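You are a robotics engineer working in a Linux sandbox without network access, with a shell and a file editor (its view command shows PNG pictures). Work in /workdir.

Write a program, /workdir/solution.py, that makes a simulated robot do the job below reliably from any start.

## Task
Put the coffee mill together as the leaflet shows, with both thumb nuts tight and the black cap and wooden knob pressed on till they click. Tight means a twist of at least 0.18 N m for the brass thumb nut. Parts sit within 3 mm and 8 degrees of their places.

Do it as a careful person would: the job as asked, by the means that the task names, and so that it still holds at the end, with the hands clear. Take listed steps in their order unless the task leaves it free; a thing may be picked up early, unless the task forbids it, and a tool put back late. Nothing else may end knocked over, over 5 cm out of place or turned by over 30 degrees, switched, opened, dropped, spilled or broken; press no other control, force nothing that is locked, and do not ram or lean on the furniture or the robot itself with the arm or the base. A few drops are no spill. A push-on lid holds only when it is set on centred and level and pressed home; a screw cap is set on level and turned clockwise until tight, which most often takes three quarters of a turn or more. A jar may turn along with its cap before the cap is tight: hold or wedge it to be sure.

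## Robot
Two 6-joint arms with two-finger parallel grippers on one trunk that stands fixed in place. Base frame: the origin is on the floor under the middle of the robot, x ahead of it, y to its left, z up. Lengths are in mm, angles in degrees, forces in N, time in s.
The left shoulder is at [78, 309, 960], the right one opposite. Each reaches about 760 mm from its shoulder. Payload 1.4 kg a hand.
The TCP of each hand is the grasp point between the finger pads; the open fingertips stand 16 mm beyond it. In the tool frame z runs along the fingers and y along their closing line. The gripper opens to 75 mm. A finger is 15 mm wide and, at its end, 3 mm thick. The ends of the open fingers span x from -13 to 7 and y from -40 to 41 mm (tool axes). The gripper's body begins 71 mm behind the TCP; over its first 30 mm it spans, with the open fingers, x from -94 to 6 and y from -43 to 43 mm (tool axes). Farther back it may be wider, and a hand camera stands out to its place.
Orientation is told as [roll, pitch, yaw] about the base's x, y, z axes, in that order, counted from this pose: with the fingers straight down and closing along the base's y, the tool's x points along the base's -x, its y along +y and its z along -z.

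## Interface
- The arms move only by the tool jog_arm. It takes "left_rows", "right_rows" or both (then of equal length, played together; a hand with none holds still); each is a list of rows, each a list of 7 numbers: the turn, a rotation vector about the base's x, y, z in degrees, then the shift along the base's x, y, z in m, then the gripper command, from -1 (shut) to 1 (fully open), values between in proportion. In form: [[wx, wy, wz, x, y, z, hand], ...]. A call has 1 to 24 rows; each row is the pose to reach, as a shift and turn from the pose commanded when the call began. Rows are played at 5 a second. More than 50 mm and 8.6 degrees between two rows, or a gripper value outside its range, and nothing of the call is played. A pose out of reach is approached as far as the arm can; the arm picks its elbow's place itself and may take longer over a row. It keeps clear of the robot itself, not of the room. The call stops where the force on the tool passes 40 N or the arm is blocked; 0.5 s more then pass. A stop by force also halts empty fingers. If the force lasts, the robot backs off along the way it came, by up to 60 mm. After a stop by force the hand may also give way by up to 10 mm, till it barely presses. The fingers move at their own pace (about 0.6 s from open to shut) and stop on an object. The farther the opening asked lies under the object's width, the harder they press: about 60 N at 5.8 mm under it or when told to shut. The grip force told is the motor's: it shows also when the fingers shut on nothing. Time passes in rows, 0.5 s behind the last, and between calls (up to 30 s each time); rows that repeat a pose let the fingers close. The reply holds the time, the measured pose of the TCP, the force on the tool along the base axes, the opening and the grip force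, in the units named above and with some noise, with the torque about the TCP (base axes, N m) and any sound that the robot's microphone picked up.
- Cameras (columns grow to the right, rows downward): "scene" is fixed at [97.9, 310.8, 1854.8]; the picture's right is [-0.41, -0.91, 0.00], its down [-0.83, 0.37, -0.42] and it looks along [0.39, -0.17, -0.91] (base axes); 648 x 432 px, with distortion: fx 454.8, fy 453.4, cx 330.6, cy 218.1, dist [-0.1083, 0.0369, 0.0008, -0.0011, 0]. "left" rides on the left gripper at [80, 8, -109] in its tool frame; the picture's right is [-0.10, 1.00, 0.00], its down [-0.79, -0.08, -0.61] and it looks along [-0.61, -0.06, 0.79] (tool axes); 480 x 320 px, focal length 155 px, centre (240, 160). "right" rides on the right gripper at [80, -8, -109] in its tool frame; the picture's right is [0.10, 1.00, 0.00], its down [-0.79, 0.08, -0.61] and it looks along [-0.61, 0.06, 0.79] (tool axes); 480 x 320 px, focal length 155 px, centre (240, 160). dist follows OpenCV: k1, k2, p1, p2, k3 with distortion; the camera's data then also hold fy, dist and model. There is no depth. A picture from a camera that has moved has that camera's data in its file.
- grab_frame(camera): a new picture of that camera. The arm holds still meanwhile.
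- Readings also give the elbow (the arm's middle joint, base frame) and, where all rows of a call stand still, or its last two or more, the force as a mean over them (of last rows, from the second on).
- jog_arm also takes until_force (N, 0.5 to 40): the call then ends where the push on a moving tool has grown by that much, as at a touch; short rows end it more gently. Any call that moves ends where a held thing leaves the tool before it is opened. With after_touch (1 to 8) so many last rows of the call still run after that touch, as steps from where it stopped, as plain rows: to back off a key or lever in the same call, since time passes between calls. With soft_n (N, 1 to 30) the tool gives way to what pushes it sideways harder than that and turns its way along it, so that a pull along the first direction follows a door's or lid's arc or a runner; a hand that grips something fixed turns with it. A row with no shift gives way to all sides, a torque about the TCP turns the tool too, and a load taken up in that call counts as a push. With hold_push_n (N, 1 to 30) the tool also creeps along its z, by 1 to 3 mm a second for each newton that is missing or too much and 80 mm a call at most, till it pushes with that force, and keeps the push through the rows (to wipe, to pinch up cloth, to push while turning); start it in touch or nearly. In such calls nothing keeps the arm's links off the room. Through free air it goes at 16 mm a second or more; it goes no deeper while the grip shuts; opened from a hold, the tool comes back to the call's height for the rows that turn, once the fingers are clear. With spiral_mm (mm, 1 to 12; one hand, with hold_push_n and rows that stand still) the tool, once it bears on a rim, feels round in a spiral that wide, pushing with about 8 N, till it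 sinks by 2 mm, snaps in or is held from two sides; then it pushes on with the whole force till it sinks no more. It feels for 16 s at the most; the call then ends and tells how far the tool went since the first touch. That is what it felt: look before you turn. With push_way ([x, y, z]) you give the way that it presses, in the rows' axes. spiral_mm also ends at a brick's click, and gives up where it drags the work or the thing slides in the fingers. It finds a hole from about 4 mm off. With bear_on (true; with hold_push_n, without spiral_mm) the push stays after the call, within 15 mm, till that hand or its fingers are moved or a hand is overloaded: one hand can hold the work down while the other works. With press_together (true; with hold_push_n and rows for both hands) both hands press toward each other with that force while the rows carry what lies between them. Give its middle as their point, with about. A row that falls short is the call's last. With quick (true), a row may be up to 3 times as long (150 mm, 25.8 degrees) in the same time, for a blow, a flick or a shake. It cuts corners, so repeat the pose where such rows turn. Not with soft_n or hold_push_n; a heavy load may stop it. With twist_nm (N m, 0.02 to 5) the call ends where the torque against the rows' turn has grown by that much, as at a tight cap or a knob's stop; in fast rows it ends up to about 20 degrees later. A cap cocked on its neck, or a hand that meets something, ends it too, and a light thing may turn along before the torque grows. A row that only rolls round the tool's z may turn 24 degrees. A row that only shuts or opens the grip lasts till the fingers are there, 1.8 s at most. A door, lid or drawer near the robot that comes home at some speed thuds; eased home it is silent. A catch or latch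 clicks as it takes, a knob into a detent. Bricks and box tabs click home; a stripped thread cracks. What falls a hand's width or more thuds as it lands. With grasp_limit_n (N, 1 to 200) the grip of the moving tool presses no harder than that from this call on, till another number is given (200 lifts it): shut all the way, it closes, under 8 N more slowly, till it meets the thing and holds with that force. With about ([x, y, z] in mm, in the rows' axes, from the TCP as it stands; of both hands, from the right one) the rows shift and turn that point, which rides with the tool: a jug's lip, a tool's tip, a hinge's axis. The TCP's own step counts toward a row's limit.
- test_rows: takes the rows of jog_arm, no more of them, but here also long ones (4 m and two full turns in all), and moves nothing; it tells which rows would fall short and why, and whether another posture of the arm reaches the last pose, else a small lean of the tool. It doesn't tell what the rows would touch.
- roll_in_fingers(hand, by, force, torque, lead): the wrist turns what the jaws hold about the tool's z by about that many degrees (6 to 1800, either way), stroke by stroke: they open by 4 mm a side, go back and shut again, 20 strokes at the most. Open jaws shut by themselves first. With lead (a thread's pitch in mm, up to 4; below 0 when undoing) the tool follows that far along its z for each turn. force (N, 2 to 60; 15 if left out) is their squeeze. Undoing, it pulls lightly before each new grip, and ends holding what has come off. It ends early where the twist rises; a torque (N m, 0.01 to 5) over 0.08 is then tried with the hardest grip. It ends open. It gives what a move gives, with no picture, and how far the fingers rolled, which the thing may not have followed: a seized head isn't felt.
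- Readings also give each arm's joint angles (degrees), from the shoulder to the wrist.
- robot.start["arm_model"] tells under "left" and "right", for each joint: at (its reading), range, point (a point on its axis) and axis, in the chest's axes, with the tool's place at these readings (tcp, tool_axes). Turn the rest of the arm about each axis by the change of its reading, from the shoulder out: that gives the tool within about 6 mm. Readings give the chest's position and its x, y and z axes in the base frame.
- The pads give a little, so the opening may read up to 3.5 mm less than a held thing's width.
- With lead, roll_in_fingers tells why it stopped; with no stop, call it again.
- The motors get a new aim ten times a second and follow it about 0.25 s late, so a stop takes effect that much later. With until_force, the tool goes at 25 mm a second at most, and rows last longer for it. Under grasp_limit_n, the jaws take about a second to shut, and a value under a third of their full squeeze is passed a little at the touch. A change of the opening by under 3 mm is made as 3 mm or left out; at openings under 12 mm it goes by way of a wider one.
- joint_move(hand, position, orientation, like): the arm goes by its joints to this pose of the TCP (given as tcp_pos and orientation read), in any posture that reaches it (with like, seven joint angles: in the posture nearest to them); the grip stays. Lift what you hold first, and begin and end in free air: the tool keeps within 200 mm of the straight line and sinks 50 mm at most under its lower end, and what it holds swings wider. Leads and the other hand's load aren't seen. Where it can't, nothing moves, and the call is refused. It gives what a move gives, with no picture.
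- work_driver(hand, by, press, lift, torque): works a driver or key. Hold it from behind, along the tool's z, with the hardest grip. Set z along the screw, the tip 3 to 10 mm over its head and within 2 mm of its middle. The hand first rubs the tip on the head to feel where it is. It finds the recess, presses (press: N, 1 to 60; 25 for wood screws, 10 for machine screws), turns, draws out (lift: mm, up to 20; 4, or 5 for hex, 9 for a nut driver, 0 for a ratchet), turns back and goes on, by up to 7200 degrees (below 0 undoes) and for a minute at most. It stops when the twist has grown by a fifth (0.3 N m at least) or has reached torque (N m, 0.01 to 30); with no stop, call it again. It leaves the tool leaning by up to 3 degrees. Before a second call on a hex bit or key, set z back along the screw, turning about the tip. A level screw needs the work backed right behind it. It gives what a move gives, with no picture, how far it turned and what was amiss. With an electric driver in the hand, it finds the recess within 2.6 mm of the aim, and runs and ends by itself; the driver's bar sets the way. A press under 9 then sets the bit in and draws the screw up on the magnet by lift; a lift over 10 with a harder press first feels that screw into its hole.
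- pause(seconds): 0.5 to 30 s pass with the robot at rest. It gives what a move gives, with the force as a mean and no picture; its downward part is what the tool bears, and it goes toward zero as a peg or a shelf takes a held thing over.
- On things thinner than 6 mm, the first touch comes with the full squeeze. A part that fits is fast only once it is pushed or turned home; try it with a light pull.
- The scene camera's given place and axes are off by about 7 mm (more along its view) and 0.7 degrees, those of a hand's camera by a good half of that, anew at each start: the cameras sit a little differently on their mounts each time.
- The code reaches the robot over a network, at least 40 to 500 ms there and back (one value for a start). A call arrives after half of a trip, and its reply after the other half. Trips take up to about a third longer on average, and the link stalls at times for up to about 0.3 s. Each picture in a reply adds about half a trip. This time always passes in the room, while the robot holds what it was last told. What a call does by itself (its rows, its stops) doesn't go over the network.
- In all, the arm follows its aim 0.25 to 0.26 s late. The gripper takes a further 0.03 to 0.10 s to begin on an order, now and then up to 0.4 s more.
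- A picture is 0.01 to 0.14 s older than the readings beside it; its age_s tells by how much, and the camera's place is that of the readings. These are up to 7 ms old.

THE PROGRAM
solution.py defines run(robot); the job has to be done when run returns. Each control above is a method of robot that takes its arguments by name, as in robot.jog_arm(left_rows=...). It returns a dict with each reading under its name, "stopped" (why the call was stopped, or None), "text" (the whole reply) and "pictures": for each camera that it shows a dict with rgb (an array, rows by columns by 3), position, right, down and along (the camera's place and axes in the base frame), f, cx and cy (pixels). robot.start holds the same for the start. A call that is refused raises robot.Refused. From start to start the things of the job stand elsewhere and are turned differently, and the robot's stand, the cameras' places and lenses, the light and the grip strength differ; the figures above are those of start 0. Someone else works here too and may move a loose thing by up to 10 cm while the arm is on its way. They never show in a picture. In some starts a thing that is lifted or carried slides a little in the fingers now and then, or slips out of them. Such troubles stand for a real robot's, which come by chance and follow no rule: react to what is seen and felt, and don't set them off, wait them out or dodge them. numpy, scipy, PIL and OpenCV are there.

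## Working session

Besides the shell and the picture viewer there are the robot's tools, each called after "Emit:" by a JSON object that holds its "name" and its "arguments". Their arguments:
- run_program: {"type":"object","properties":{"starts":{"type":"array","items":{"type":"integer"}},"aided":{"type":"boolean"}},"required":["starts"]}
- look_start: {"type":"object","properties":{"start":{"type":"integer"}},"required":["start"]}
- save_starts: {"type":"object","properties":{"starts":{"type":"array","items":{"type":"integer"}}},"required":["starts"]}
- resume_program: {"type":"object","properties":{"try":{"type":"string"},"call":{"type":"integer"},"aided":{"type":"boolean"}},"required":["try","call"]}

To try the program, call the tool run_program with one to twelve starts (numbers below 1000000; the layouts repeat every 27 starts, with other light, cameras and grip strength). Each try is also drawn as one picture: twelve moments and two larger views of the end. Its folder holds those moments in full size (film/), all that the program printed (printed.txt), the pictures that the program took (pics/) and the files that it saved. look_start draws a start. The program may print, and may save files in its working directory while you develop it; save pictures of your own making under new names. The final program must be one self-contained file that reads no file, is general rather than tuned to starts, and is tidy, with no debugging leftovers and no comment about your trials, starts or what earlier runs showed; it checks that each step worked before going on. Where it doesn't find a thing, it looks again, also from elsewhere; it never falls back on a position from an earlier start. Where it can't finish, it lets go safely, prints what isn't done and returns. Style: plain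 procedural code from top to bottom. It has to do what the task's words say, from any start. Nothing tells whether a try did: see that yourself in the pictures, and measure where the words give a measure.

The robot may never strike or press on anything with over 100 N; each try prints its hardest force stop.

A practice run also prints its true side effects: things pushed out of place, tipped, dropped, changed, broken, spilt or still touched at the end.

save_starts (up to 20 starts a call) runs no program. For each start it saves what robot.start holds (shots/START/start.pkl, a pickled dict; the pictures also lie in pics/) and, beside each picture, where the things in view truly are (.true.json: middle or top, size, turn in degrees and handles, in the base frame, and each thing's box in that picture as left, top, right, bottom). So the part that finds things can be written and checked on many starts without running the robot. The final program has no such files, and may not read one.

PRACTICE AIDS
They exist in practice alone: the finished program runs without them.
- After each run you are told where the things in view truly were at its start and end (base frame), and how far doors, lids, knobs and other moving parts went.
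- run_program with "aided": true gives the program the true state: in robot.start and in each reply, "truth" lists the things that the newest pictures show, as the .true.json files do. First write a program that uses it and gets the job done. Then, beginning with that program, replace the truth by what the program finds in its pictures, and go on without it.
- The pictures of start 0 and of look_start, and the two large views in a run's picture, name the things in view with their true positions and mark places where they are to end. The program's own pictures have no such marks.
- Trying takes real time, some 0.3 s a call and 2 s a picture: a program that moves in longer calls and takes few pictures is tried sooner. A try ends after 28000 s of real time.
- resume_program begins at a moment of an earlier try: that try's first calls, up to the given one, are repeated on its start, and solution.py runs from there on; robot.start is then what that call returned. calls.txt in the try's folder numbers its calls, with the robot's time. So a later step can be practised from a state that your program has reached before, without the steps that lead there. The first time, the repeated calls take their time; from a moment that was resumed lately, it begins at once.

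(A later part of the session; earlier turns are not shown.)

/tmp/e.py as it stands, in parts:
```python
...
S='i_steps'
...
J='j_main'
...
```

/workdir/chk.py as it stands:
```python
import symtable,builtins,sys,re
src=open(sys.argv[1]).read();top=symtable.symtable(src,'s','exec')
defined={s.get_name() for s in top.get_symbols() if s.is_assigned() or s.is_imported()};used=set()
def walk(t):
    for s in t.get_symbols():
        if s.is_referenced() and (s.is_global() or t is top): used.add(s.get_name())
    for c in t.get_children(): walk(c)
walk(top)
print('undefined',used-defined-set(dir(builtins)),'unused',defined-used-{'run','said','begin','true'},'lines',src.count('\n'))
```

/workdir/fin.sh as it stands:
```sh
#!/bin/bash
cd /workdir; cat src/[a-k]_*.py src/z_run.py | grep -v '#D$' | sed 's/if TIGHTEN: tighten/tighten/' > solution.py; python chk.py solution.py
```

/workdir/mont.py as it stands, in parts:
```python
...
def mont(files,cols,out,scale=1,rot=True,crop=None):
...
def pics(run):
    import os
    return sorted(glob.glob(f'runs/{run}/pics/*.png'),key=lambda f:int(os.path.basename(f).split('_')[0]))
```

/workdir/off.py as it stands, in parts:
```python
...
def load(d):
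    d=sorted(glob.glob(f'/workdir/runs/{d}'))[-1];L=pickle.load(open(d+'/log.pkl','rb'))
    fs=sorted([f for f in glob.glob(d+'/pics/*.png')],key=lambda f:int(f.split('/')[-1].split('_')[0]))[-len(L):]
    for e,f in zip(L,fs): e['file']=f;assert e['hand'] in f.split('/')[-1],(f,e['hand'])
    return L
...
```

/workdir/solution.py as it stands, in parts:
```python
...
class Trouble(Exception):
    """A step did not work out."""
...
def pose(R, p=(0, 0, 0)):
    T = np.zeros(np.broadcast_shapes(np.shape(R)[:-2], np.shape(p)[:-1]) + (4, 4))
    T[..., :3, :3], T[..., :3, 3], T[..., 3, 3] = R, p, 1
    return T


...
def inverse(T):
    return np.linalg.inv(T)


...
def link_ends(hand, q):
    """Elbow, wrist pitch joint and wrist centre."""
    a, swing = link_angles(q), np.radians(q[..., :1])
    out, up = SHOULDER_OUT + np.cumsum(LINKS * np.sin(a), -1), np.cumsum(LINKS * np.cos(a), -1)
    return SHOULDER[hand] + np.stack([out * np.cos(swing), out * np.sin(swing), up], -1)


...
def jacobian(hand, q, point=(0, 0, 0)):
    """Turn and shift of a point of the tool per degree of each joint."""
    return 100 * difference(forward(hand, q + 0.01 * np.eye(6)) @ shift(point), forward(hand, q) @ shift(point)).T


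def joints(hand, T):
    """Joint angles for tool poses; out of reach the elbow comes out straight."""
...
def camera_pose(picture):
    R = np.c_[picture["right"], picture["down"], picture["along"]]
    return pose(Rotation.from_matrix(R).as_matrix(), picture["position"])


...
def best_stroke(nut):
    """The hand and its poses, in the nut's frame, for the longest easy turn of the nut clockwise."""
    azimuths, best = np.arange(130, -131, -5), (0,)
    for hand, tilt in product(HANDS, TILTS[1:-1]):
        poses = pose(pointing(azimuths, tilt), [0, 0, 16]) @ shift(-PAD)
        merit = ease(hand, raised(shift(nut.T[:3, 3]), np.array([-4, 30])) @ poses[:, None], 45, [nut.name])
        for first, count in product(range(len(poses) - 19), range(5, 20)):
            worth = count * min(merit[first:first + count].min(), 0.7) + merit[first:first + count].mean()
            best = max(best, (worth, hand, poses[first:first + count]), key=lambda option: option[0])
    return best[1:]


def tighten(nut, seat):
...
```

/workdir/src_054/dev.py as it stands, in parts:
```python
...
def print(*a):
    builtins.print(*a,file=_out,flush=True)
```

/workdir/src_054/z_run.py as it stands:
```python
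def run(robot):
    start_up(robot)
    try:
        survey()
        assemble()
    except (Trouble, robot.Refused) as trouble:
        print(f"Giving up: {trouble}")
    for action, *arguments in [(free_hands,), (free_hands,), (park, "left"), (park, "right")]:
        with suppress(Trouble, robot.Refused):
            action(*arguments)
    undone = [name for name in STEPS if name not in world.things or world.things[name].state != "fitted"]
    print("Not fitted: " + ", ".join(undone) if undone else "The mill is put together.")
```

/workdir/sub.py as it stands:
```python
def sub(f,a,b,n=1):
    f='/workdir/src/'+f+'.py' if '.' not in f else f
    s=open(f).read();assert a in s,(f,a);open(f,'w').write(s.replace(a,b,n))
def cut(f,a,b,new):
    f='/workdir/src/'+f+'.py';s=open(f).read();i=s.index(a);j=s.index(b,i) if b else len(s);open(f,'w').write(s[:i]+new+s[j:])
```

View /workdir/v/a.png

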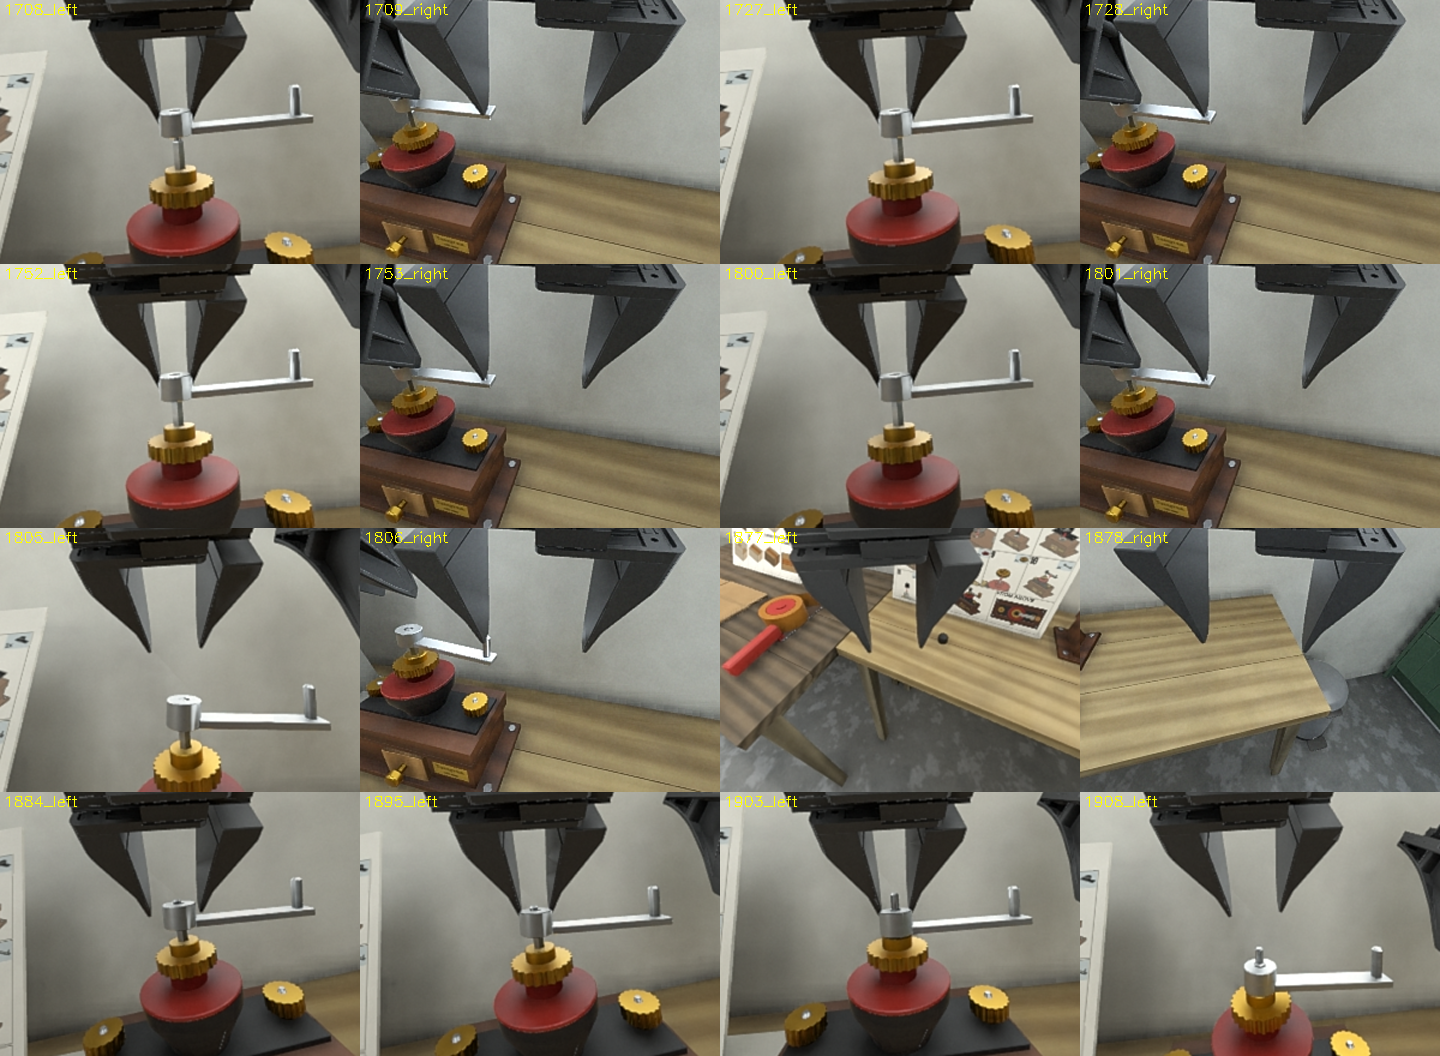

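```bash
cd /workdir && python - <<'E'
from sub import *
sub('i_steps','''key=lambda option: option[0])
    return best[1:]''','''key=lambda option: option[0])
    if best[0] <= 0:
        raise Trouble("the fingers cannot turn the nut")
    return best[1:]''')
E
./fin.sh && diff solution.py solution_054.py
```

```text
undefined set() unused set() lines 2276
1814,1823d1813
< def sticking(hand, T):
<     """The trouble of a held part that gets no farther than T; it is drawn off unless it would stay there by itself."""
<     part = world.arm[hand].load[0]
<     depth = seat_of(part.name)[2, 3] + STEPS[part.name].mouths[0][0] - T[2, 3]
<     part.entered &= depth > (92 if part.kind == "hopper" else 9)  # The spindle may have passed beside the hopper's hub.
<     if not part.entered:
<         glide(hand, raised(tool(hand), max(depth - 9, 0)), 4)
<     return Trouble(f"the {part.name} sticks")
< 
< 
1839c1829,1833
<     raise sticking(hand, T)
---
>     depth = seat_of(part.name)[2, 3] + STEPS[part.name].mouths[0][0] - T[2, 3]
>     part.entered &= depth > (92 if part.kind == "hopper" else 9)  # The spindle may have passed beside the hopper's hub.
>     if not part.entered:
>         glide(hand, raised(tool(hand), max(depth - 9, 0)), 4)
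>     raise Trouble(f"the {part.name} sticks")
1887c1881
<     """Lead the tool to goal along the last of the axes, turning it little, as the wrist lags in a sudden turn.
---
>     """Lead the tool to goal along the last of the axes.
1893,1894d1886
<     turned = difference(goal, tool(hand)) * [1, 1, 1, 0, 0, 0]
<     goal = nudged(goal @ shift(point), np.clip(turned, -1.5, 1.5) - turned) @ shift(-point)
2070c2062
<         raise sticking(hand, T)
---
>         raise Trouble(f"the {part.name} does not go down")
2157,2158d2148
<     if best[0] <= 0:
<         raise Trouble("the fingers cannot turn the nut")
```

Emit:
{"name": "run_program", "arguments": {"starts": [235,236,237,238,239,240,241,242,243,244,245,246]}}

```text
start 235: the program ran to its end; ended at 2749 s after 1665 calls; force stops 0; side effects: none; picture: runs/056_start235/film.png
truly, at the start (base frame, mm): grounds drawer middle [597.0, -232.0, 761.0], turned -54.0 degrees; ring burr middle [468.0, 541.0, 749.0], turned 160.0 degrees; burr spindle middle [417.0, 288.0, 806.0], turned 57.0 degrees; bean hopper middle [510.0, 20.0, 763.0], turned -9.0 degrees; brass bush middle [344.0, 378.0, 749.0], turned -109.0 degrees; hopper lid middle [455.0, 400.0, 752.0], turned -123.0 degrees; grind dial middle [314.0, 577.0, 749.0], turned -34.0 degrees; mill crank middle [416.0, 183.0, 755.0], turned -105.0 degrees; brass thumb nut middle [375.0, -208.0, 749.0], turned -40.0 degrees; brass thumb nut middle [646.0, -131.0, 749.0], turned -12.0 degrees; black spindle cap middle [461.0, 615.0, 750.0], turned -118.0 degrees; wooden crank knob middle [470.0, -106.0, 754.0], turned -130.0 degrees; leaflet middle [584.0, 564.0, 888.0], turned -84.0 degrees
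truly, at the end (base frame, mm): grounds drawer middle [513.0, 209.0, 771.0], turned -83.0 degrees; bean hopper middle [528.0, 211.0, 841.0], turned -84.0 degrees; hopper lid middle [528.0, 212.0, 870.0], turned -149.0 degrees; grind dial middle [528.0, 211.0, 891.0], turned -88.0 degrees; mill crank middle [534.0, 164.0, 913.0], turned -83.0 degrees; brass thumb nut middle [537.0, 138.0, 832.0], turned -73.0 degrees; brass thumb nut middle [521.0, 285.0, 832.0], turned -13.0 degrees; black spindle cap middle [528.0, 211.0, 930.0], turned -176.0 degrees; wooden crank knob middle [539.0, 115.0, 923.0], turned -145.0 degrees; leaflet middle [584.0, 564.0, 888.0], turned -84.0 degrees
Trouble: the left nut is no longer where it was
Trouble: the knob sticks
The mill is put together.

start 236: the program ran to its end; ended at 2523 s after 1740 calls; force stops 0; side effects: none; picture: runs/056_start236/film.png
truly, at the start (base frame, mm): grounds drawer middle [655.0, -35.0, 761.0], turned -167.0 degrees; ring burr middle [440.0, 250.0, 749.0], turned 154.0 degrees; burr spindle middle [533.0, 264.0, 806.0], turned 54.0 degrees; bean hopper middle [505.0, -149.0, 763.0], turned -85.0 degrees; brass bush middle [420.0, 458.0, 749.0], turned -159.0 degrees; hopper lid middle [424.0, 93.0, 752.0], turned 31.0 degrees; grind dial middle [342.0, 193.0, 749.0], turned 113.0 degrees; mill crank middle [387.0, -65.0, 755.0], turned -91.0 degrees; brass thumb nut middle [652.0, -272.0, 749.0], turned 164.0 degrees; brass thumb nut middle [508.0, -287.0, 749.0], turned 3.0 degrees; black spindle cap middle [392.0, 351.0, 750.0], turned -169.0 degrees; wooden crank knob middle [421.0, -228.0, 754.0], turned 148.0 degrees
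truly, at the end (base frame, mm): grounds drawer middle [566.0, 124.0, 771.0], turned -87.0 degrees; bean hopper middle [582.0, 126.0, 841.0], turned -88.0 degrees; hopper lid middle [581.0, 126.0, 870.0], turned 38.0 degrees; grind dial middle [581.0, 125.0, 891.0], turned 91.0 degrees; mill crank middle [583.0, 78.0, 913.0], turned -88.0 degrees; brass thumb nut middle [580.0, 199.0, 832.0], turned 152.0 degrees; brass thumb nut middle [585.0, 51.0, 832.0], turned 26.0 degrees; black spindle cap middle [581.0, 125.0, 930.0], turned 163.0 degrees; wooden crank knob middle [584.0, 28.0, 924.0], turned -143.0 degrees; leaflet middle [635.0, 476.0, 888.0], turned -86.0 degrees
Trouble: the left nut is no longer where it was
The mill is put together.

start 237: the program ran to its end; ended at 2603 s after 1569 calls; force stops 0; side effects: none; picture: runs/056_start237/film.png
truly, at the start (base frame, mm): grounds drawer middle [478.0, -219.0, 761.0], turned 116.0 degrees; ring burr middle [389.0, 554.0, 749.0], turned 158.0 degrees; burr spindle middle [527.0, 350.0, 806.0], turned -111.0 degrees; bean hopper middle [446.0, -50.0, 763.0], turned -32.0 degrees; brass bush middle [555.0, 607.0, 749.0], turned 52.0 degrees; hopper lid middle [424.0, 374.0, 752.0], turned -131.0 degrees; grind dial middle [367.0, 198.0, 749.0], turned -2.0 degrees; mill crank middle [428.0, 96.0, 755.0], turned 26.0 degrees; brass thumb nut middle [652.0, -5.0, 749.0], turned 63.0 degrees; brass thumb nut middle [379.0, -222.0, 749.0], turned -94.0 degrees; black spindle cap middle [402.0, 476.0, 750.0], turned -71.0 degrees; wooden crank knob middle [447.0, -350.0, 754.0], turned 147.0 degrees; leaflet middle [664.0, 470.0, 888.0], turned -92.0 degrees
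truly, at the end (base frame, mm): grounds drawer middle [542.0, 128.0, 771.0], turned -92.0 degrees; bean hopper middle [557.0, 128.0, 841.0], turned -92.0 degrees; hopper lid middle [557.0, 127.0, 870.0], turned -166.0 degrees; grind dial middle [558.0, 128.0, 891.0], turned 28.0 degrees; mill crank middle [556.0, 80.0, 913.0], turned -92.0 degrees; brass thumb nut middle [561.0, 202.0, 832.0], turned 31.0 degrees; brass thumb nut middle [555.0, 55.0, 832.0], turned -49.0 degrees; black spindle cap middle [558.0, 127.0, 931.0], turned -122.0 degrees; wooden crank knob middle [554.0, 30.0, 923.0], turned -145.0 degrees; leaflet middle [664.0, 470.0, 888.0], turned -92.0 degrees
Trouble: the right arm was stopped: stopped in row 5 (right hand): the held thing left the tool; the commanded pose is now the measured one
The mill is put together.

start 238: the program ran to its end; ended at 2673 s after 1636 calls; force stops 0; side effects: none; picture: runs/056_start238/film.png
truly, at the start (base frame, mm): grounds drawer middle [601.0, -196.0, 761.0], turned -30.0 degrees; ring burr middle [449.0, 311.0, 749.0], turned -179.0 degrees; burr spindle middle [309.0, 504.0, 806.0], turned 14.0 degrees; bean hopper middle [362.0, 12.0, 763.0], turned -92.0 degrees; brass bush middle [425.0, 374.0, 749.0], turned 77.0 degrees; hopper lid middle [337.0, 197.0, 752.0], turned -98.0 degrees; grind dial middle [434.0, 549.0, 749.0], turned 41.0 degrees; mill crank middle [535.0, -95.0, 755.0], turned -12.0 degrees; brass thumb nut middle [446.0, -182.0, 749.0], turned -25.0 degrees; brass thumb nut middle [462.0, -360.0, 749.0], turned -171.0 degrees; black spindle cap middle [379.0, 279.0, 750.0], turned -175.0 degrees; wooden crank knob middle [351.0, -182.0, 754.0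], turned 37.0 degrees
truly, at the end (base frame, mm): grounds drawer middle [493.0, 91.0, 771.0], turned -87.0 degrees; bean hopper middle [509.0, 92.0, 841.0], turned -88.0 degrees; hopper lid middle [509.0, 93.0, 870.0], turned -121.0 degrees; grind dial middle [509.0, 92.0, 891.0], turned -23.0 degrees; mill crank middle [511.0, 45.0, 913.0], turned -87.0 degrees; brass thumb nut middle [506.0, 166.0, 832.0], turned -27.0 degrees; brass thumb nut middle [512.0, 18.0, 832.0], turned -121.0 degrees; black spindle cap middle [509.0, 92.0, 930.0], turned 166.0 degrees; wooden crank knob middle [514.0, -5.0, 923.0], turned -77.0 degrees; leaflet middle [584.0, 436.0, 888.0], turned -87.0 degrees
Trouble: the dial is no longer where it was
The mill is put together.

start 239: the program ran to its end; ended at 5110 s after 2606 calls; force stops 0; side effects: none; picture: runs/056_start239/film.png
truly, at the start (base frame, mm): grounds drawer middle [510.0, -428.0, 761.0], turned 179.0 degrees; ring burr middle [658.0, 73.0, 749.0], turned -173.0 degrees; burr spindle middle [533.0, 401.0, 806.0], turned 113.0 degrees; bean hopper middle [448.0, -132.0, 763.0], turned -41.0 degrees; brass bush middle [490.0, 32.0, 749.0], turned -147.0 degrees; hopper lid middle [498.0, 191.0, 752.0], turned 5.0 degrees; grind dial middle [403.0, 353.0, 749.0], turned 140.0 degrees; mill crank middle [613.0, -270.0, 755.0], turned 129.0 degrees; brass thumb nut middle [472.0, -303.0, 749.0], turned 1.0 degrees; brass thumb nut middle [424.0, -250.0, 749.0], turned -88.0 degrees; black spindle cap middle [396.0, 43.0, 750.0], turned -73.0 degrees; wooden crank knob middle [389.0, -485.0, 754.0], turned -117.0 degrees
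truly, at the end (base frame, mm): grounds drawer middle [556.0, -7.0, 771.0], turned -90.0 degrees; bean hopper middle [572.0, -6.0, 841.0], turned -91.0 degrees; hopper lid middle [572.0, -6.0, 870.0], turned -37.0 degrees; grind dial middle [572.0, -7.0, 891.0], turned 96.0 degrees; mill crank middle [571.0, -54.0, 914.0], turned -90.0 degrees; brass thumb nut middle [571.0, -81.0, 832.0], turned 46.0 degrees; brass thumb nut middle [574.0, 67.0, 832.0], turned -84.0 degrees; black spindle cap middle [571.0, -7.0, 930.0], turned -75.0 degrees; wooden crank knob middle [571.0, -103.0, 924.0], turned -167.0 degrees; leaflet middle [652.0, 348.0, 888.0], turned -94.0 degrees
Trouble: the ring or its place cannot be reached
Trouble: the left arm has no clear way
Trouble: the left arm has no clear way
Trouble: the bush is no longer where it was
Trouble: the spindle sticks
Trouble: the fingers missed the lid
Trouble: the knob sticks
The mill is put together.

start 240: the program ran to its end; ended at 3271 s after 1895 calls; force stops 1, the hardest at 40 N; side effects: none; picture: runs/056_start240/film.png
truly, at the start (base frame, mm): grounds drawer middle [614.0, -154.0, 761.0], turned 110.0 degrees; ring burr middle [365.0, 194.0, 749.0], turned -48.0 degrees; burr spindle middle [616.0, 226.0, 806.0], turned 122.0 degrees; bean hopper middle [476.0, -53.0, 763.0], turned -167.0 degrees; brass bush middle [497.0, 370.0, 749.0], turned 20.0 degrees; hopper lid middle [386.0, 686.0, 752.0], turned 60.0 degrees; grind dial middle [342.0, 389.0, 749.0], turned -8.0 degrees; mill crank middle [659.0, -33.0, 755.0], turned -100.0 degrees; brass thumb nut middle [596.0, -250.0, 749.0], turned -88.0 degrees; brass thumb nut middle [398.0, -218.0, 749.0],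 turned -16.0 degrees; black spindle cap middle [410.0, 411.0, 750.0], turned 52.0 degrees; wooden crank knob middle [414.0, 61.0, 754.0], turned 49.0 degrees; leaflet middle [588.0, 567.0, 888.0], turned -84.0 degrees
truly, at the end (base frame, mm): grounds drawer middle [520.0, 210.0, 771.0], turned -84.0 degrees; bean hopper middle [536.0, 212.0, 841.0], turned 96.0 degrees; hopper lid middle [535.0, 211.0, 870.0], turned 0.0 degrees; grind dial middle [536.0, 212.0, 891.0], turned -18.0 degrees; mill crank middle [542.0, 165.0, 913.0], turned -82.0 degrees; brass thumb nut middle [544.0, 139.0, 832.0], turned -57.0 degrees; brass thumb nut middle [527.0, 286.0, 832.0], turned 11.0 degrees; black spindle cap middle [536.0, 212.0, 930.0], turned 24.0 degrees; wooden crank knob middle [548.0, 116.0, 923.0], turned 164.0 degrees; leaflet middle [588.0, 567.0, 888.0], turned -84.0 degrees
Trouble: the left arm was stopped: stopped in row 13 (left hand): the held thing left the tool; the commanded pose is now the measured one
Trouble: the left nut is no longer where it was
Trouble: the left arm was stopped: stopped in row 3 (left hand): the force on the tool passed its limit at 40 N (the readings are from after the stop); the commanded pose is now the measured one
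The mill is put together.

start 241: the program ran to its end; ended at 2769 s after 1654 calls; force stops 0; side effects: none; picture: runs/056_start241/film.png
truly, at the start (base frame, mm): grounds drawer middle [592.0, -240.0, 761.0], turned -175.0 degrees; ring burr middle [297.0, 332.0, 749.0], turned 78.0 degrees; burr spindle middle [406.0, 490.0, 806.0], turned 71.0 degrees; bean hopper middle [531.0, -77.0, 763.0], turned 106.0 degrees; brass bush middle [383.0, 306.0, 749.0], turned 101.0 degrees; hopper lid middle [340.0, 175.0, 752.0], turned 97.0 degrees; grind dial middle [248.0, 533.0, 749.0], turned 15.0 degrees; mill crank middle [349.0, -35.0, 755.0], turned -129.0 degrees; brass thumb nut middle [344.0, -153.0, 749.0], turned -77.0 degrees; brass thumb nut middle [449.0, -285.0, 749.0], turned 143.0 degrees; black spindle cap middle [381.0, 397.0, 750.0], turned 43.0 degrees; wooden crank knob middle [403.0, -118.0, 754.0], turned 174.0 degrees
truly, at the end (base frame, mm): grounds drawer middle [483.0, 168.0, 771.0], turned -85.0 degrees; bean hopper middle [499.0, 169.0, 841.0], turned 95.0 degrees; hopper lid middle [499.0, 170.0, 870.0], turned 116.0 degrees; grind dial middle [499.0, 169.0, 891.0], turned -24.0 degrees; mill crank middle [503.0, 122.0, 913.0], turned -86.0 degrees; brass thumb nut middle [494.0, 243.0, 832.0], turned -72.0 degrees; brass thumb nut middle [505.0, 96.0, 832.0], turned 178.0 degrees; black spindle cap middle [499.0, 169.0, 931.0], turned 13.0 degrees; wooden crank knob middle [506.0, 72.0, 923.0], turned -145.0 degrees; leaflet middle [536.0, 535.0, 888.0], turned -86.0 degrees
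Trouble: the left arm was stopped: stopped in row 6 (left hand): the held thing left the tool; the commanded pose is now the measured one
The mill is put together.

start 242: the program ran to its end; ended at 2976 s after 1916 calls; force stops 0; side effects: none; picture: runs/056_start242/film.png
truly, at the start (base frame, mm): grounds drawer middle [476.0, -481.0, 761.0], turned 136.0 degrees; ring burr middle [418.0, 418.0, 749.0], turned -89.0 degrees; burr spindle middle [378.0, 324.0, 806.0], turned -2.0 degrees; bean hopper middle [549.0, -336.0, 763.0], turned -22.0 degrees; brass bush middle [420.0, 153.0, 749.0], turned -90.0 degrees; hopper lid middle [391.0, -25.0, 752.0], turned 91.0 degrees; grind dial middle [345.0, 68.0, 749.0], turned 116.0 degrees; mill crank middle [363.0, -349.0, 755.0], turned -179.0 degrees; brass thumb nut middle [329.0, -416.0, 749.0], turned 143.0 degrees; brass thumb nut middle [585.0, -453.0, 749.0], turned -106.0 degrees; black spindle cap middle [368.0, 266.0, 750.0], turned 116.0 degrees; wooden crank knob middle [526.0, -225.0, 754.0], turned -79.0 degrees
truly, at the end (base frame, mm): grounds drawer middle [500.0, -19.0, 771.0], turned -90.0 degrees; bean hopper middle [516.0, -19.0, 841.0], turned 89.0 degrees; hopper lid middle [515.0, -19.0, 870.0], turned 86.0 degrees; grind dial middle [516.0, -20.0, 891.0], turned 92.0 degrees; mill crank middle [515.0, -67.0, 913.0], turned -91.0 degrees; brass thumb nut middle [518.0, 55.0, 832.0], turned -171.0 degrees; brass thumb nut middle [515.0, -93.0, 832.0], turned -50.0 degrees; black spindle cap middle [516.0, -20.0, 931.0], turned 66.0 degrees; wooden crank knob middle [514.0, -116.0, 924.0], turned 175.0 degrees; leaflet middle [585.0, 337.0, 888.0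], turned -99.0 degrees; red tape gun middle [273.0, 756.0, 769.0], turned 9.0 degrees
The mill is put together.

start 243: the program ran to its end; ended at 2855 s after 1850 calls; force stops 0; side effects: none; picture: runs/056_start243/film.png
truly, at the start (base frame, mm): grounds drawer middle [523.0, -332.0, 761.0], turned -16.0 degrees; ring burr middle [524.0, 346.0, 749.0], turned 86.0 degrees; burr spindle middle [683.0, 69.0, 806.0], turned -53.0 degrees; bean hopper middle [420.0, -49.0, 763.0], turned -48.0 degrees; brass bush middle [432.0, 346.0, 749.0], turned 161.0 degrees; hopper lid middle [545.0, 497.0, 752.0], turned 77.0 degrees; grind dial middle [452.0, 112.0, 749.0], turned 45.0 degrees; mill crank middle [567.0, -209.0, 755.0], turned -157.0 degrees; brass thumb nut middle [659.0, -200.0, 749.0], turned 104.0 degrees; brass thumb nut middle [539.0, -133.0, 749.0], turned 80.0 degrees; black spindle cap middle [477.0, 217.0, 750.0], turned -174.0 degrees; wooden crank knob middle [426.0, -207.0, 754.0], turned 67.0 degrees; leaflet middle [679.0, 456.0, 888.0], turned -93.0 degrees
truly, at the end (base frame, mm): grounds drawer middle [565.0, 102.0, 771.0], turned -92.0 degrees; bean hopper middle [581.0, 103.0, 841.0], turned -92.0 degrees; hopper lid middle [582.0, 103.0, 870.0], turned 26.0 degrees; grind dial middle [581.0, 102.0, 891.0], turned 85.0 degrees; mill crank middle [578.0, 55.0, 913.0], turned -94.0 degrees; brass thumb nut middle [579.0, 28.0, 832.0], turned -17.0 degrees; brass thumb nut middle [584.0, 176.0, 832.0], turned 76.0 degrees; black spindle cap middle [581.0, 102.0, 930.0], turned 180.0 degrees; wooden crank knob middle [574.0, 6.0, 923.0], turned 159.0 degrees; leaflet middle [679.0, 456.0, 888.0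], turned -93.0 degrees
Trouble: the right arm was stopped: stopped in row 8 (right hand): the held thing left the tool; the commanded pose is now the measured one
Trouble: the left arm was stopped: out of reach
The mill is put together.

start 244: the program ran to its end; ended at 5603 s after 2834 calls; force stops 0; side effects: none; picture: runs/056_start244/film.png
truly, at the start (base frame, mm): grounds drawer middle [552.0, -314.0, 761.0], turned -30.0 degrees; ring burr middle [588.0, 70.0, 749.0], turned -45.0 degrees; burr spindle middle [501.0, 229.0, 806.0], turned 134.0 degrees; bean hopper middle [437.0, -231.0, 763.0], turned -94.0 degrees; brass bush middle [498.0, 415.0, 749.0], turned -103.0 degrees; hopper lid middle [386.0, 195.0, 752.0], turned -54.0 degrees; grind dial middle [320.0, 39.0, 749.0], turned 33.0 degrees; mill crank middle [334.0, -196.0, 755.0], turned 42.0 degrees; brass thumb nut middle [279.0, -286.0, 749.0], turned 92.0 degrees; brass thumb nut middle [294.0, -79.0, 749.0], turned 150.0 degrees; black spindle cap middle [447.0, 338.0, 750.0], turned 144.0 degrees; wooden crank knob middle [451.0, -389.0, 754.0], turned 12.0 degrees; leaflet middle [610.0, 339.0, 888.0], turned -94.0 degrees
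truly, at the end (base frame, mm): grounds drawer middle [481.0, 1.0, 771.0], turned -94.0 degrees; bean hopper middle [497.0, 2.0, 841.0], turned -94.0 degrees; hopper lid middle [496.0, 1.0, 870.0], turned -68.0 degrees; grind dial middle [497.0, 1.0, 891.0], turned 87.0 degrees; mill crank middle [494.0, -46.0, 913.0], turned -94.0 degrees; brass thumb nut middle [492.0, -73.0, 832.0], turned 172.0 degrees; brass thumb nut middle [501.0, 74.0, 832.0], turned 137.0 degrees; black spindle cap middle [497.0, 1.0, 930.0], turned 105.0 degrees; wooden crank knob middle [490.0, -96.0, 923.0], turned -83.0 degrees; leaflet middle [610.0, 339.0, 888.0], turned -94.0 degrees; red tape gun middle [287.0, 784.0, 769.0], turned 6.0 degrees
Trouble: the ring or its place cannot be reached
Trouble: the ring or its place cannot be reached
Trouble: the right arm was stopped: stopped in row 8 (right hand): the held thing left the tool; the commanded pose is now the measured one
Trouble: the right arm was stopped: stopped in row 16 (right hand): the held thing left the tool; the commanded pose is now the measured one
The mill is put together.

start 245: the program ran to its end; ended at 3353 s after 1747 calls; force stops 0; side effects: none; picture: runs/056_start245/film.png
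truly, at the start (base frame, mm): grounds drawer middle [501.0, -382.0, 761.0], turned -102.0 degrees; burr spindle middle [351.0, 116.0, 806.0], turned 74.0 degrees; bean hopper middle [460.0, -222.0, 763.0], turned 48.0 degrees; brass bush middle [479.0, 320.0, 749.0], turned -90.0 degrees; hopper lid middle [355.0, 246.0, 752.0], turned -95.0 degrees; grind dial middle [338.0, 384.0, 749.0], turned -24.0 degrees; mill crank middle [304.0, -148.0, 755.0], turned -104.0 degrees; brass thumb nut middle [584.0, -240.0, 749.0], turned -168.0 degrees; brass thumb nut middle [340.0, -430.0, 749.0], turned -22.0 degrees; black spindle cap middle [427.0, 456.0, 750.0], turned 25.0 degrees; wooden crank knob middle [607.0, -101.0, 754.0], turned -84.0 degrees; leaflet middle [591.0, 380.0, 888.0], turned -92.0 degrees
truly, at the end (base frame, mm): grounds drawer middle [486.0, 15.0, 771.0], turned -91.0 degrees; bean hopper middle [501.0, 15.0, 841.0], turned 89.0 degrees; hopper lid middle [502.0, 15.0, 870.0], turned -126.0 degrees; grind dial middle [501.0, 14.0, 891.0], turned -84.0 degrees; mill crank middle [502.0, -33.0, 913.0], turned -89.0 degrees; brass thumb nut middle [504.0, 89.0, 832.0], turned -105.0 degrees; brass thumb nut middle [501.0, -59.0, 832.0], turned 62.0 degrees; black spindle cap middle [501.0, 14.0, 931.0], turned -25.0 degrees; wooden crank knob middle [502.0, -83.0, 923.0], turned -111.0 degrees; leaflet middle [591.0, 380.0, 888.0], turned -92.0 degrees
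The mill is put together.

start 246: the program ran to its end; ended at 2429 s after 1549 calls; force stops 0; side effects: none; picture: runs/056_start246/film.png
truly, at the start (base frame, mm): grounds drawer middle [519.0, 76.0, 761.0], turned -167.0 degrees; ring burr middle [273.0, 335.0, 749.0], turned 158.0 degrees; burr spindle middle [325.0, 457.0, 806.0], turned 97.0 degrees; bean hopper middle [451.0, -137.0, 763.0], turned 176.0 degrees; brass bush middle [221.0, 467.0, 749.0], turned -66.0 degrees; hopper lid middle [282.0, 58.0, 752.0], turned 137.0 degrees; grind dial middle [325.0, 558.0, 749.0], turned -1.0 degrees; mill crank middle [297.0, 201.0, 755.0], turned 62.0 degrees; brass thumb nut middle [379.0, -249.0, 749.0], turned -5.0 degrees; brass thumb nut middle [300.0, -297.0, 749.0], turned -156.0 degrees; black spindle cap middle [362.0, 337.0, 750.0], turned -158.0 degrees; wooden crank knob middle [442.0, -222.0, 754.0], turned -9.0 degrees; leaflet middle [478.0, 509.0, 888.0], turned -90.0 degrees
truly, at the end (base frame, mm): grounds drawer middle [408.0, 149.0, 771.0], turned -90.0 degrees; bean hopper middle [424.0, 148.0, 841.0], turned -89.0 degrees; hopper lid middle [424.0, 148.0, 870.0], turned 168.0 degrees; grind dial middle [424.0, 149.0, 891.0], turned -34.0 degrees; mill crank middle [425.0, 102.0, 914.0], turned -89.0 degrees; brass thumb nut middle [424.0, 223.0, 832.0], turned 13.0 degrees; brass thumb nut middle [425.0, 75.0, 832.0], turned -135.0 degrees; black spindle cap middle [424.0, 148.0, 930.0], turned 179.0 degrees; wooden crank knob middle [426.0, 52.0, 925.0], turned 166.0 degrees; leaflet middle [478.0, 509.0, 888.0], turned -90.0 degrees
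The mill is put together.
```

```bash
cd /workdir && cp solution.py solution_056.py && cp -r src src_056 && for s in 240 243 239; do echo $s; grep -n "joint_move" runs/056_start$s/calls.txt | tr '\n' ';'; echo; done; cat > near.py <<'E'
# pictures near a call number: python near.py run call before after
import sys
from mont import *
run,c,a,b=sys.argv[1],*map(int,sys.argv[2:5])
calls=[l.split() for l in open(f'runs/{run}/calls.txt') if l[0].isdigit()]
g=[int(x[0]) for x in calls if x[3]=='grab_frame']
f=pics(run)[-len(g):]
k=sum(n<c for n in g)
print([(n,x.split('/')[-1][:-4]) for n,x in zip(g,f)][k-a:k+b])
print(' '.join(f'{x[0]}:{x[1]}{x[3][0]}' for x in calls[c-22:c+4]))
mont(f[k-a:k+b],4,sys.argv[5] if len(sys.argv)>5 else 'v/a.png',0.85)
E
```

```text
240
1:1 0.9 s joint_move;2:2 2.0 s joint_move;124:124 309.6 s joint_move;125:125 310.6 s joint_move;1566:1566 2774.3 s joint_move;1567:1567 2775.4 s joint_move;
243
1:1 0.8 s joint_move;2:2 1.6 s joint_move;823:823 1290.5 s joint_move;824:824 1291.3 s joint_move;1668:1668 2593.3 s joint_move;1669:1669 2594.1 s joint_move;
239
1:1 0.9 s joint_move;2:2 1.9 s joint_move;
```

```bash
cd /workdir && python near.py 056_start240 1565 5 3 v/a.png; python near.py 056_start243 1667 5 3 v/b.png
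```

```text
[(1556, '1626_left'), (1557, '1627_right'), (1560, '1630_left'), (1562, '1632_left'), (1564, '1634_left'), (1569, '1639_left'), (1571, '1641_left'), (1573, '1643_left')]
1544:2738.1g 1545:2738.6g 1546:2742.0j 1547:2742.3g 1548:2742.9g 1549:2745.9j 1550:2748.5j 1551:2748.8g 1552:2749.4g 1553:2750.8j 1554:2752.4j 1555:2754.7j 1556:2755.1g 1557:2755.7g 1558:2761.4j 1559:2766.1j 1560:2766.5g 1561:2768.8j 1562:2769.1g 1563:2771.2j 1564:2771.6g 1565:2773.3j 1566:2774.3j 1567:2775.4j 1568:2780.3j 1569:2780.6g
[(1643, '1711_right'), (1654, '1722_left'), (1655, '1723_right'), (1659, '1727_left'), (1660, '1728_right'), (1673, '1741_left'), (1674, '1742_right'), (1678, '1746_left')]
1646:2560.4j 1647:2561.4j 1648:2562.5j 1649:2563.5j 1650:2564.6j 1651:2565.6j 1652:2566.6j 1653:2567.7j 1654:2567.8g 1655:2568.1g 1656:2571.1j 1657:2573.5j 1658:2576.0j 1659:2576.1g 1660:2576.4g 1661:2579.2j 1662:2581.6j 1663:2584.1j 1664:2586.5j 1665:2589.0j 1666:2591.4j 1667:2592.4j 1668:2593.3j 1669:2594.1j 1670:2595.0j 1671:2596.4j
```

View /workdir/v/a.png

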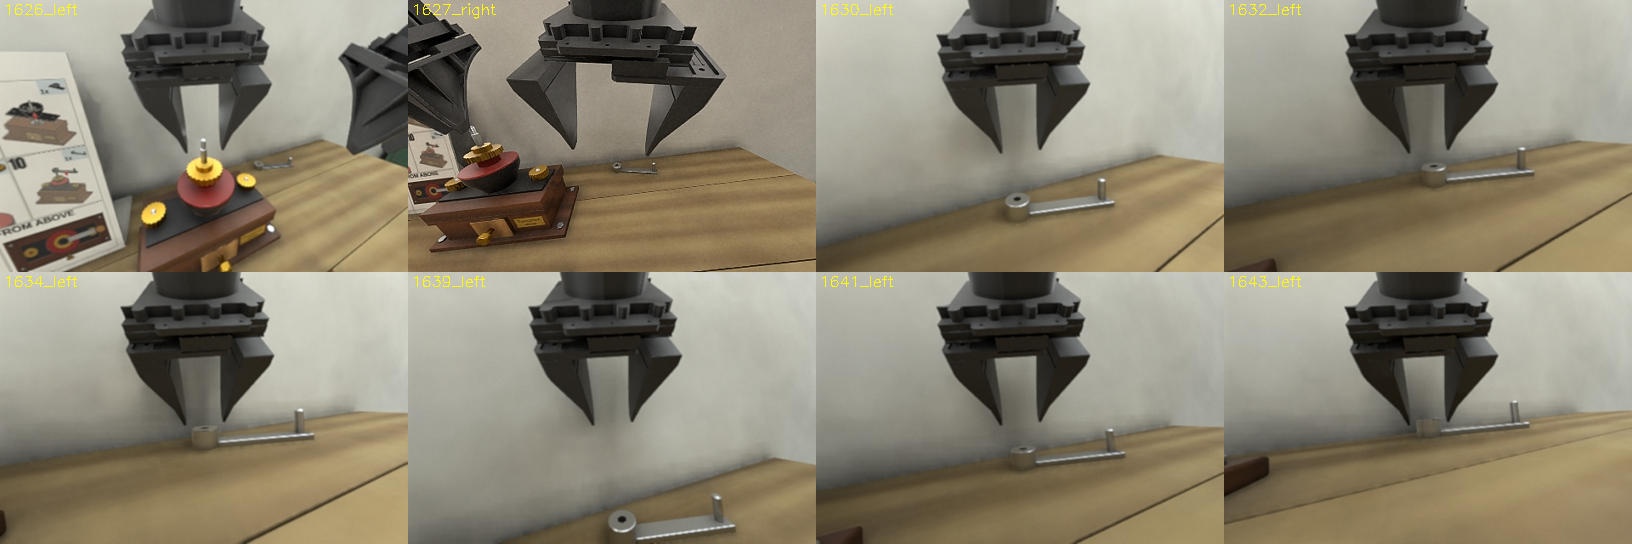

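View /workdir/v/b.png

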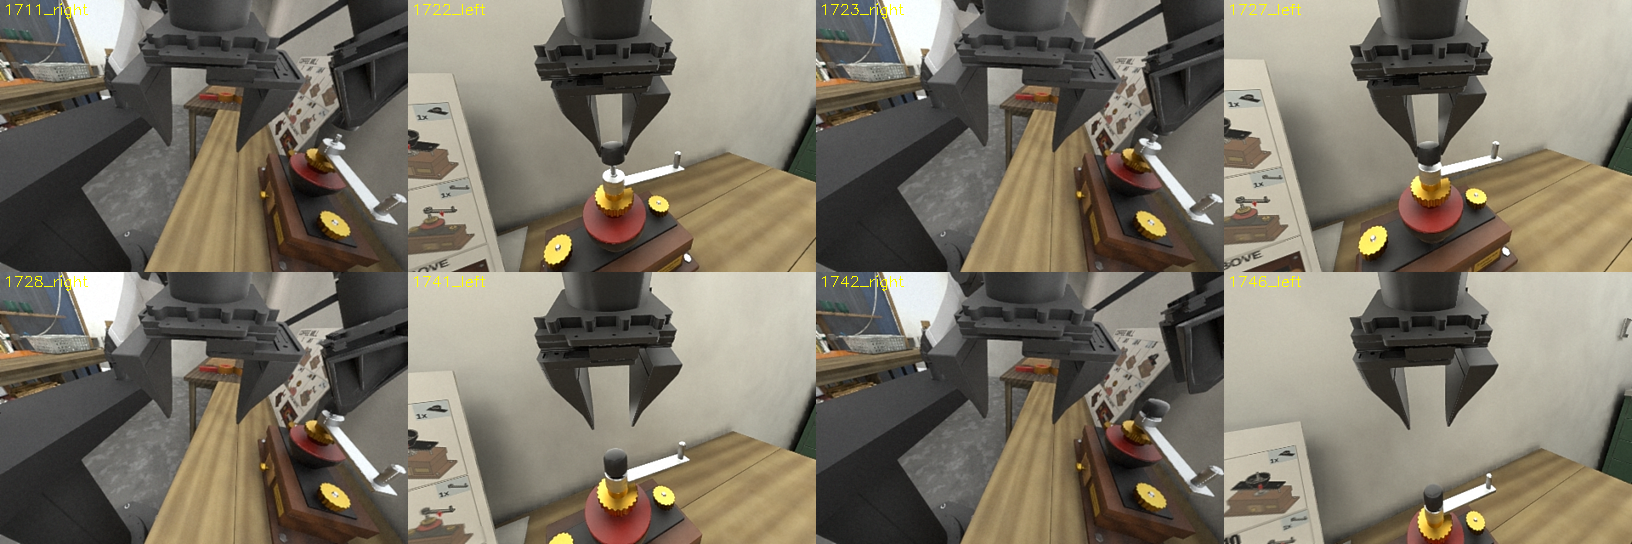

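```bash
cd /workdir && python - <<'E'
import json,numpy as np
from scipy.spatial.transform import Rotation as R
import solution as S
mount=S.pose(R.from_matrix(np.c_[[-0.10,1,0],[-0.79,-0.08,-0.61],[-0.61,-0.06,0.79]]).as_matrix(),[80,8,-109])
for run,ns in (('056_start240',(1630,1632,1634,1639,1641,1643)),('056_start243',(1722,1727,1741))):
  for n in ns:
    p=json.load(open(f'runs/{run}/pics/{n}_left.json'));T=S.camera_pose(p)@S.inverse(mount)
    q=S.joints('left',T);J=S.jacobian('left',q)
    Jm=np.vstack([J[:3],np.degrees(J[3:])/1000])
    F=np.linalg.inv(Jm.T)[3:]
    print(n,T[:3,3].round(1),q.round(1),'N per Nm',np.linalg.norm(F,axis=0).round(1),S.link_ends('left',q).round().tolist())
E
python - <<'E'
import sys;sys.path.insert(0,'/workdir')
import os;os.chdir('/workdir')
from mont import *
f=pics('056_start239')
print(' '.join(x.split('/')[-1][:-4].replace('_left','L').replace('_right','R') for x in f[:520]))
E
```

```text
1630 [663.4  10.3 824.9] [-28.4  77.6  24.8  32.4  14.8  14.5] N per Nm [ 1.7 19.7 40.2 20.7  1.2  1.3] [[304.0, 168.0, 1017.0], [526.0, 48.0, 1023.0], [573.0, 23.0, 970.0]]
1632 [667.1  20.  787.4] [-27.4  79.2  29.8  26.2  14.7  15. ] N per Nm [ 1.7 13.7 27.8 14.3  1.2  1.3] [[308.0, 171.0, 1009.0], [531.0, 56.0, 986.0], [577.0, 31.0, 934.0]]
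1634 [671.7  10.4 773.8] [-28.2  81.5  29.7  21.8  15.7  15.6] N per Nm [ 1.7 13.8 28.  14.5  1.2  1.2] [[308.0, 167.0, 999.0], [528.0, 49.0, 967.0], [576.0, 23.0, 916.0]]
1639 [667.8  11.4 858.4] [-28.9  64.9  47.7  14.2  17.9  14.2] N per Nm [ 1.8  6.8 13.3  7.1  1.4  1.1] [[287.0, 175.0, 1072.0], [505.0, 55.0, 1033.0], [557.0, 26.0, 989.0]]
1641 [657.4  11.5 793.1] [-29.5  68.5  55.1   4.3  18.9  14.8] N per Nm [ 1.8  5.7 11.   6.   1.4  1.2] [[291.0, 169.0, 1057.0], [498.0, 52.0, 971.0], [548.0, 23.0, 926.0]]
1643 [658.1  13.5 761.8] [-29.3  72.   55.7  -0.1  18.8  14.7] N per Nm [ 1.8  5.7 10.8  6.   1.4  1.2] [[296.0, 167.0, 1041.0], [497.0, 54.0, 939.0], [548.0, 26.0, 894.0]]
1722 [578.4  98.8 970.2] [-21.1  43.1  52.1  48.6  -1.4  -3.4] N per Nm [ 2.   6.1 11.8  6.4  1.2  1.6] [[247.0, 228.0, 1153.0], [480.0, 138.0, 1190.0], [521.0, 123.0, 1130.0]]
1727 [577.   98.6 954.4] [-21.2  42.2  57.2  44.6  -1.   -3.4] N per Nm [ 2.   5.5 10.5  5.8  1.2  1.6] [[244.0, 228.0, 1155.0], [478.0, 137.0, 1175.0], [519.0, 122.0, 1115.0]]
1741 [594.2  93.6 992.2] [-21.4  48.7  37.9  55.4  -0.1  -3.7] N per Nm [ 2.   9.3 18.5  9.7  1.2  1.6] [[263.0, 220.0, 1134.0], [488.0, 133.0, 1209.0], [530.0, 116.0, 1150.0]]
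000_scene 000L 000R 009L 012L 014L 018R 021R 023R 026L 030L 034L 037L 039L 043L 046L 048L 052L 055R 057R 060R 063R 065R 070R 072R 075R 077R 082L 084L 086L 101L 117R 120R 123R 125R 127R 129R 132R 134R 151R 153R 155R 158R 160R 162R 164R 166R 183R 185R 187R 189R 191R 194R 196R 198R 214R 216R 218R 220R 222R 226R 228R 231R 257R 260R 262R 265R 267R 269R 271R 273R 291R 293R 295R 297R 299R 302R 304R 306R 323R 326R 328R 330R 332R 334R 336R 338R 357R 359R 361R 364R 366R 368R 370R 372R 387R 390R 392R 395R 397R 399R 401R 403R 423R 425R 427R 429R 431R 433R 435R 438R 453R 456R 458R 460R 462R 464R 466R 468R 484R 486R 488R 491R 493R 495R 497R 499R 504L 511L 513L 515L 521L 524L 535L 537L 539L 543L 546L 555L 557L 559L 573L 595R 599R 601R 603R 605R 607R 609R 611R 614L 621L 623L 625L 639L 641L 650R 652R 654R 667R 679L 682L 684L 686L 688L 690L 692L 694L 706L 709L 711L 714L 716L 718L 720L 722L 735L 738L 740L 742L 744L 746L 749L 751L 773L 776L 778L 780L 782L 784L 786L 789L 794R 804R 806R 808R 821R 824R 833L 834L 836L 838L 840L 843R 846R 848R 850R 853L 855L 857L 859L 861L 863L 865L 867L 870R 872R 874R 887R 889R 898L 900L 902L 907L 909L 917R 919R 921R 925R 929L 931R 932L 934R 935L 946R 947L 958R 959L 965R 966L 969R 970L 972R 973L 979R 982L 989L 990R 997L 999L 1001L 1010L 1013R 1015L 1016R 1018L 1019R 1021L 1022R 1027L 1028R 1030L 1031R 1038L 1039R 1042L 1043R 1047L 1048R 1051R 1053R 1055R 1059R 1062L 1064R 1065L 1067R 1068L 1070R 1071L 1073R 1074L 1076R 1077L 1079R 1080L 1082R 1083L 1088R 1095R 1097R 1099R 1104R 1107L 1110R 1111L 1113R 1114L 1116R 1117L 1124R 1125L 1127R 1128L 1130R 1131L 1132R 1133L 1137L 1138R 1141L 1143L 1145L 1158L 1161R 1163L 1164R 1166L 1167R 1169L 1170R 1172L 1173R 1175L 1176R 1178L 1179R 1181L 1182R 1184L 1185R 1194L 1195R 1198L 1199R 1202L 1203R 1205L 1206R 1209L 1210R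 1214L 1215R 1219L 1221L 1223L 1236L 1239R 1241L 1242R 1244L 1245R 1249L 1250R 1254L 1255R 1257L 1258R 1261L 1262R 1264L 1265R 1269L 1270R 1274L 1275R 1279L 1296L 1313L 1329L 1345L 1361L 1377L 1394L 1410L 1426L 1442L 1458L 1475L 1491L 1527L 1573L 1620L 1663R 1665R 1667R 1680R 1683L 1685R 1686L 1688R 1689L 1691R 1692L 1697R 1698L 1702R 1703L 1705R 1706L 1709R 1710L 1714L 1715R 1719R 1742R 1763R 1780R 1800R 1825R 1844R 1862R 1918R 1996R 2017L 2019L 2021L 2034L 2037R 2040L 2041R 2043L 2044R 2047L 2048R 2053L 2054R 2056L 2057R 2061L 2062R 2068L 2069R 2071L 2072R 2076L 2077R 2079L 2080R 2088L 2089R 2091L 2092R 2094L 2095R 2100L 2101R 2103L 2104R 2108L 2109R 2111L 2112R 2114L 2115R 2118L 2119R 2130L 2131R 2136L 2137R 2139L 2140R 2142L 2143R 2154L 2155R 2156L 2157R 2161L 2162R 2165R 2193L 2194R 2196R 2198R 2200R 2215L 2217L 2219L 2221L 2223R 2227R 2229R 2231R 2235L 2237L 2239L 2242L 2244L 2246L 2248L 2250L 2255R 2257R 2259R 2272R 2275L 2278R 2279L 2281R 2282L 2285R 2286L 2288R 2289L 2291R 2292L 2294R 2295L 2297R 2298L 2302R 2303L 2305R 2306L 2311R 2312L 2317L 2318R
```

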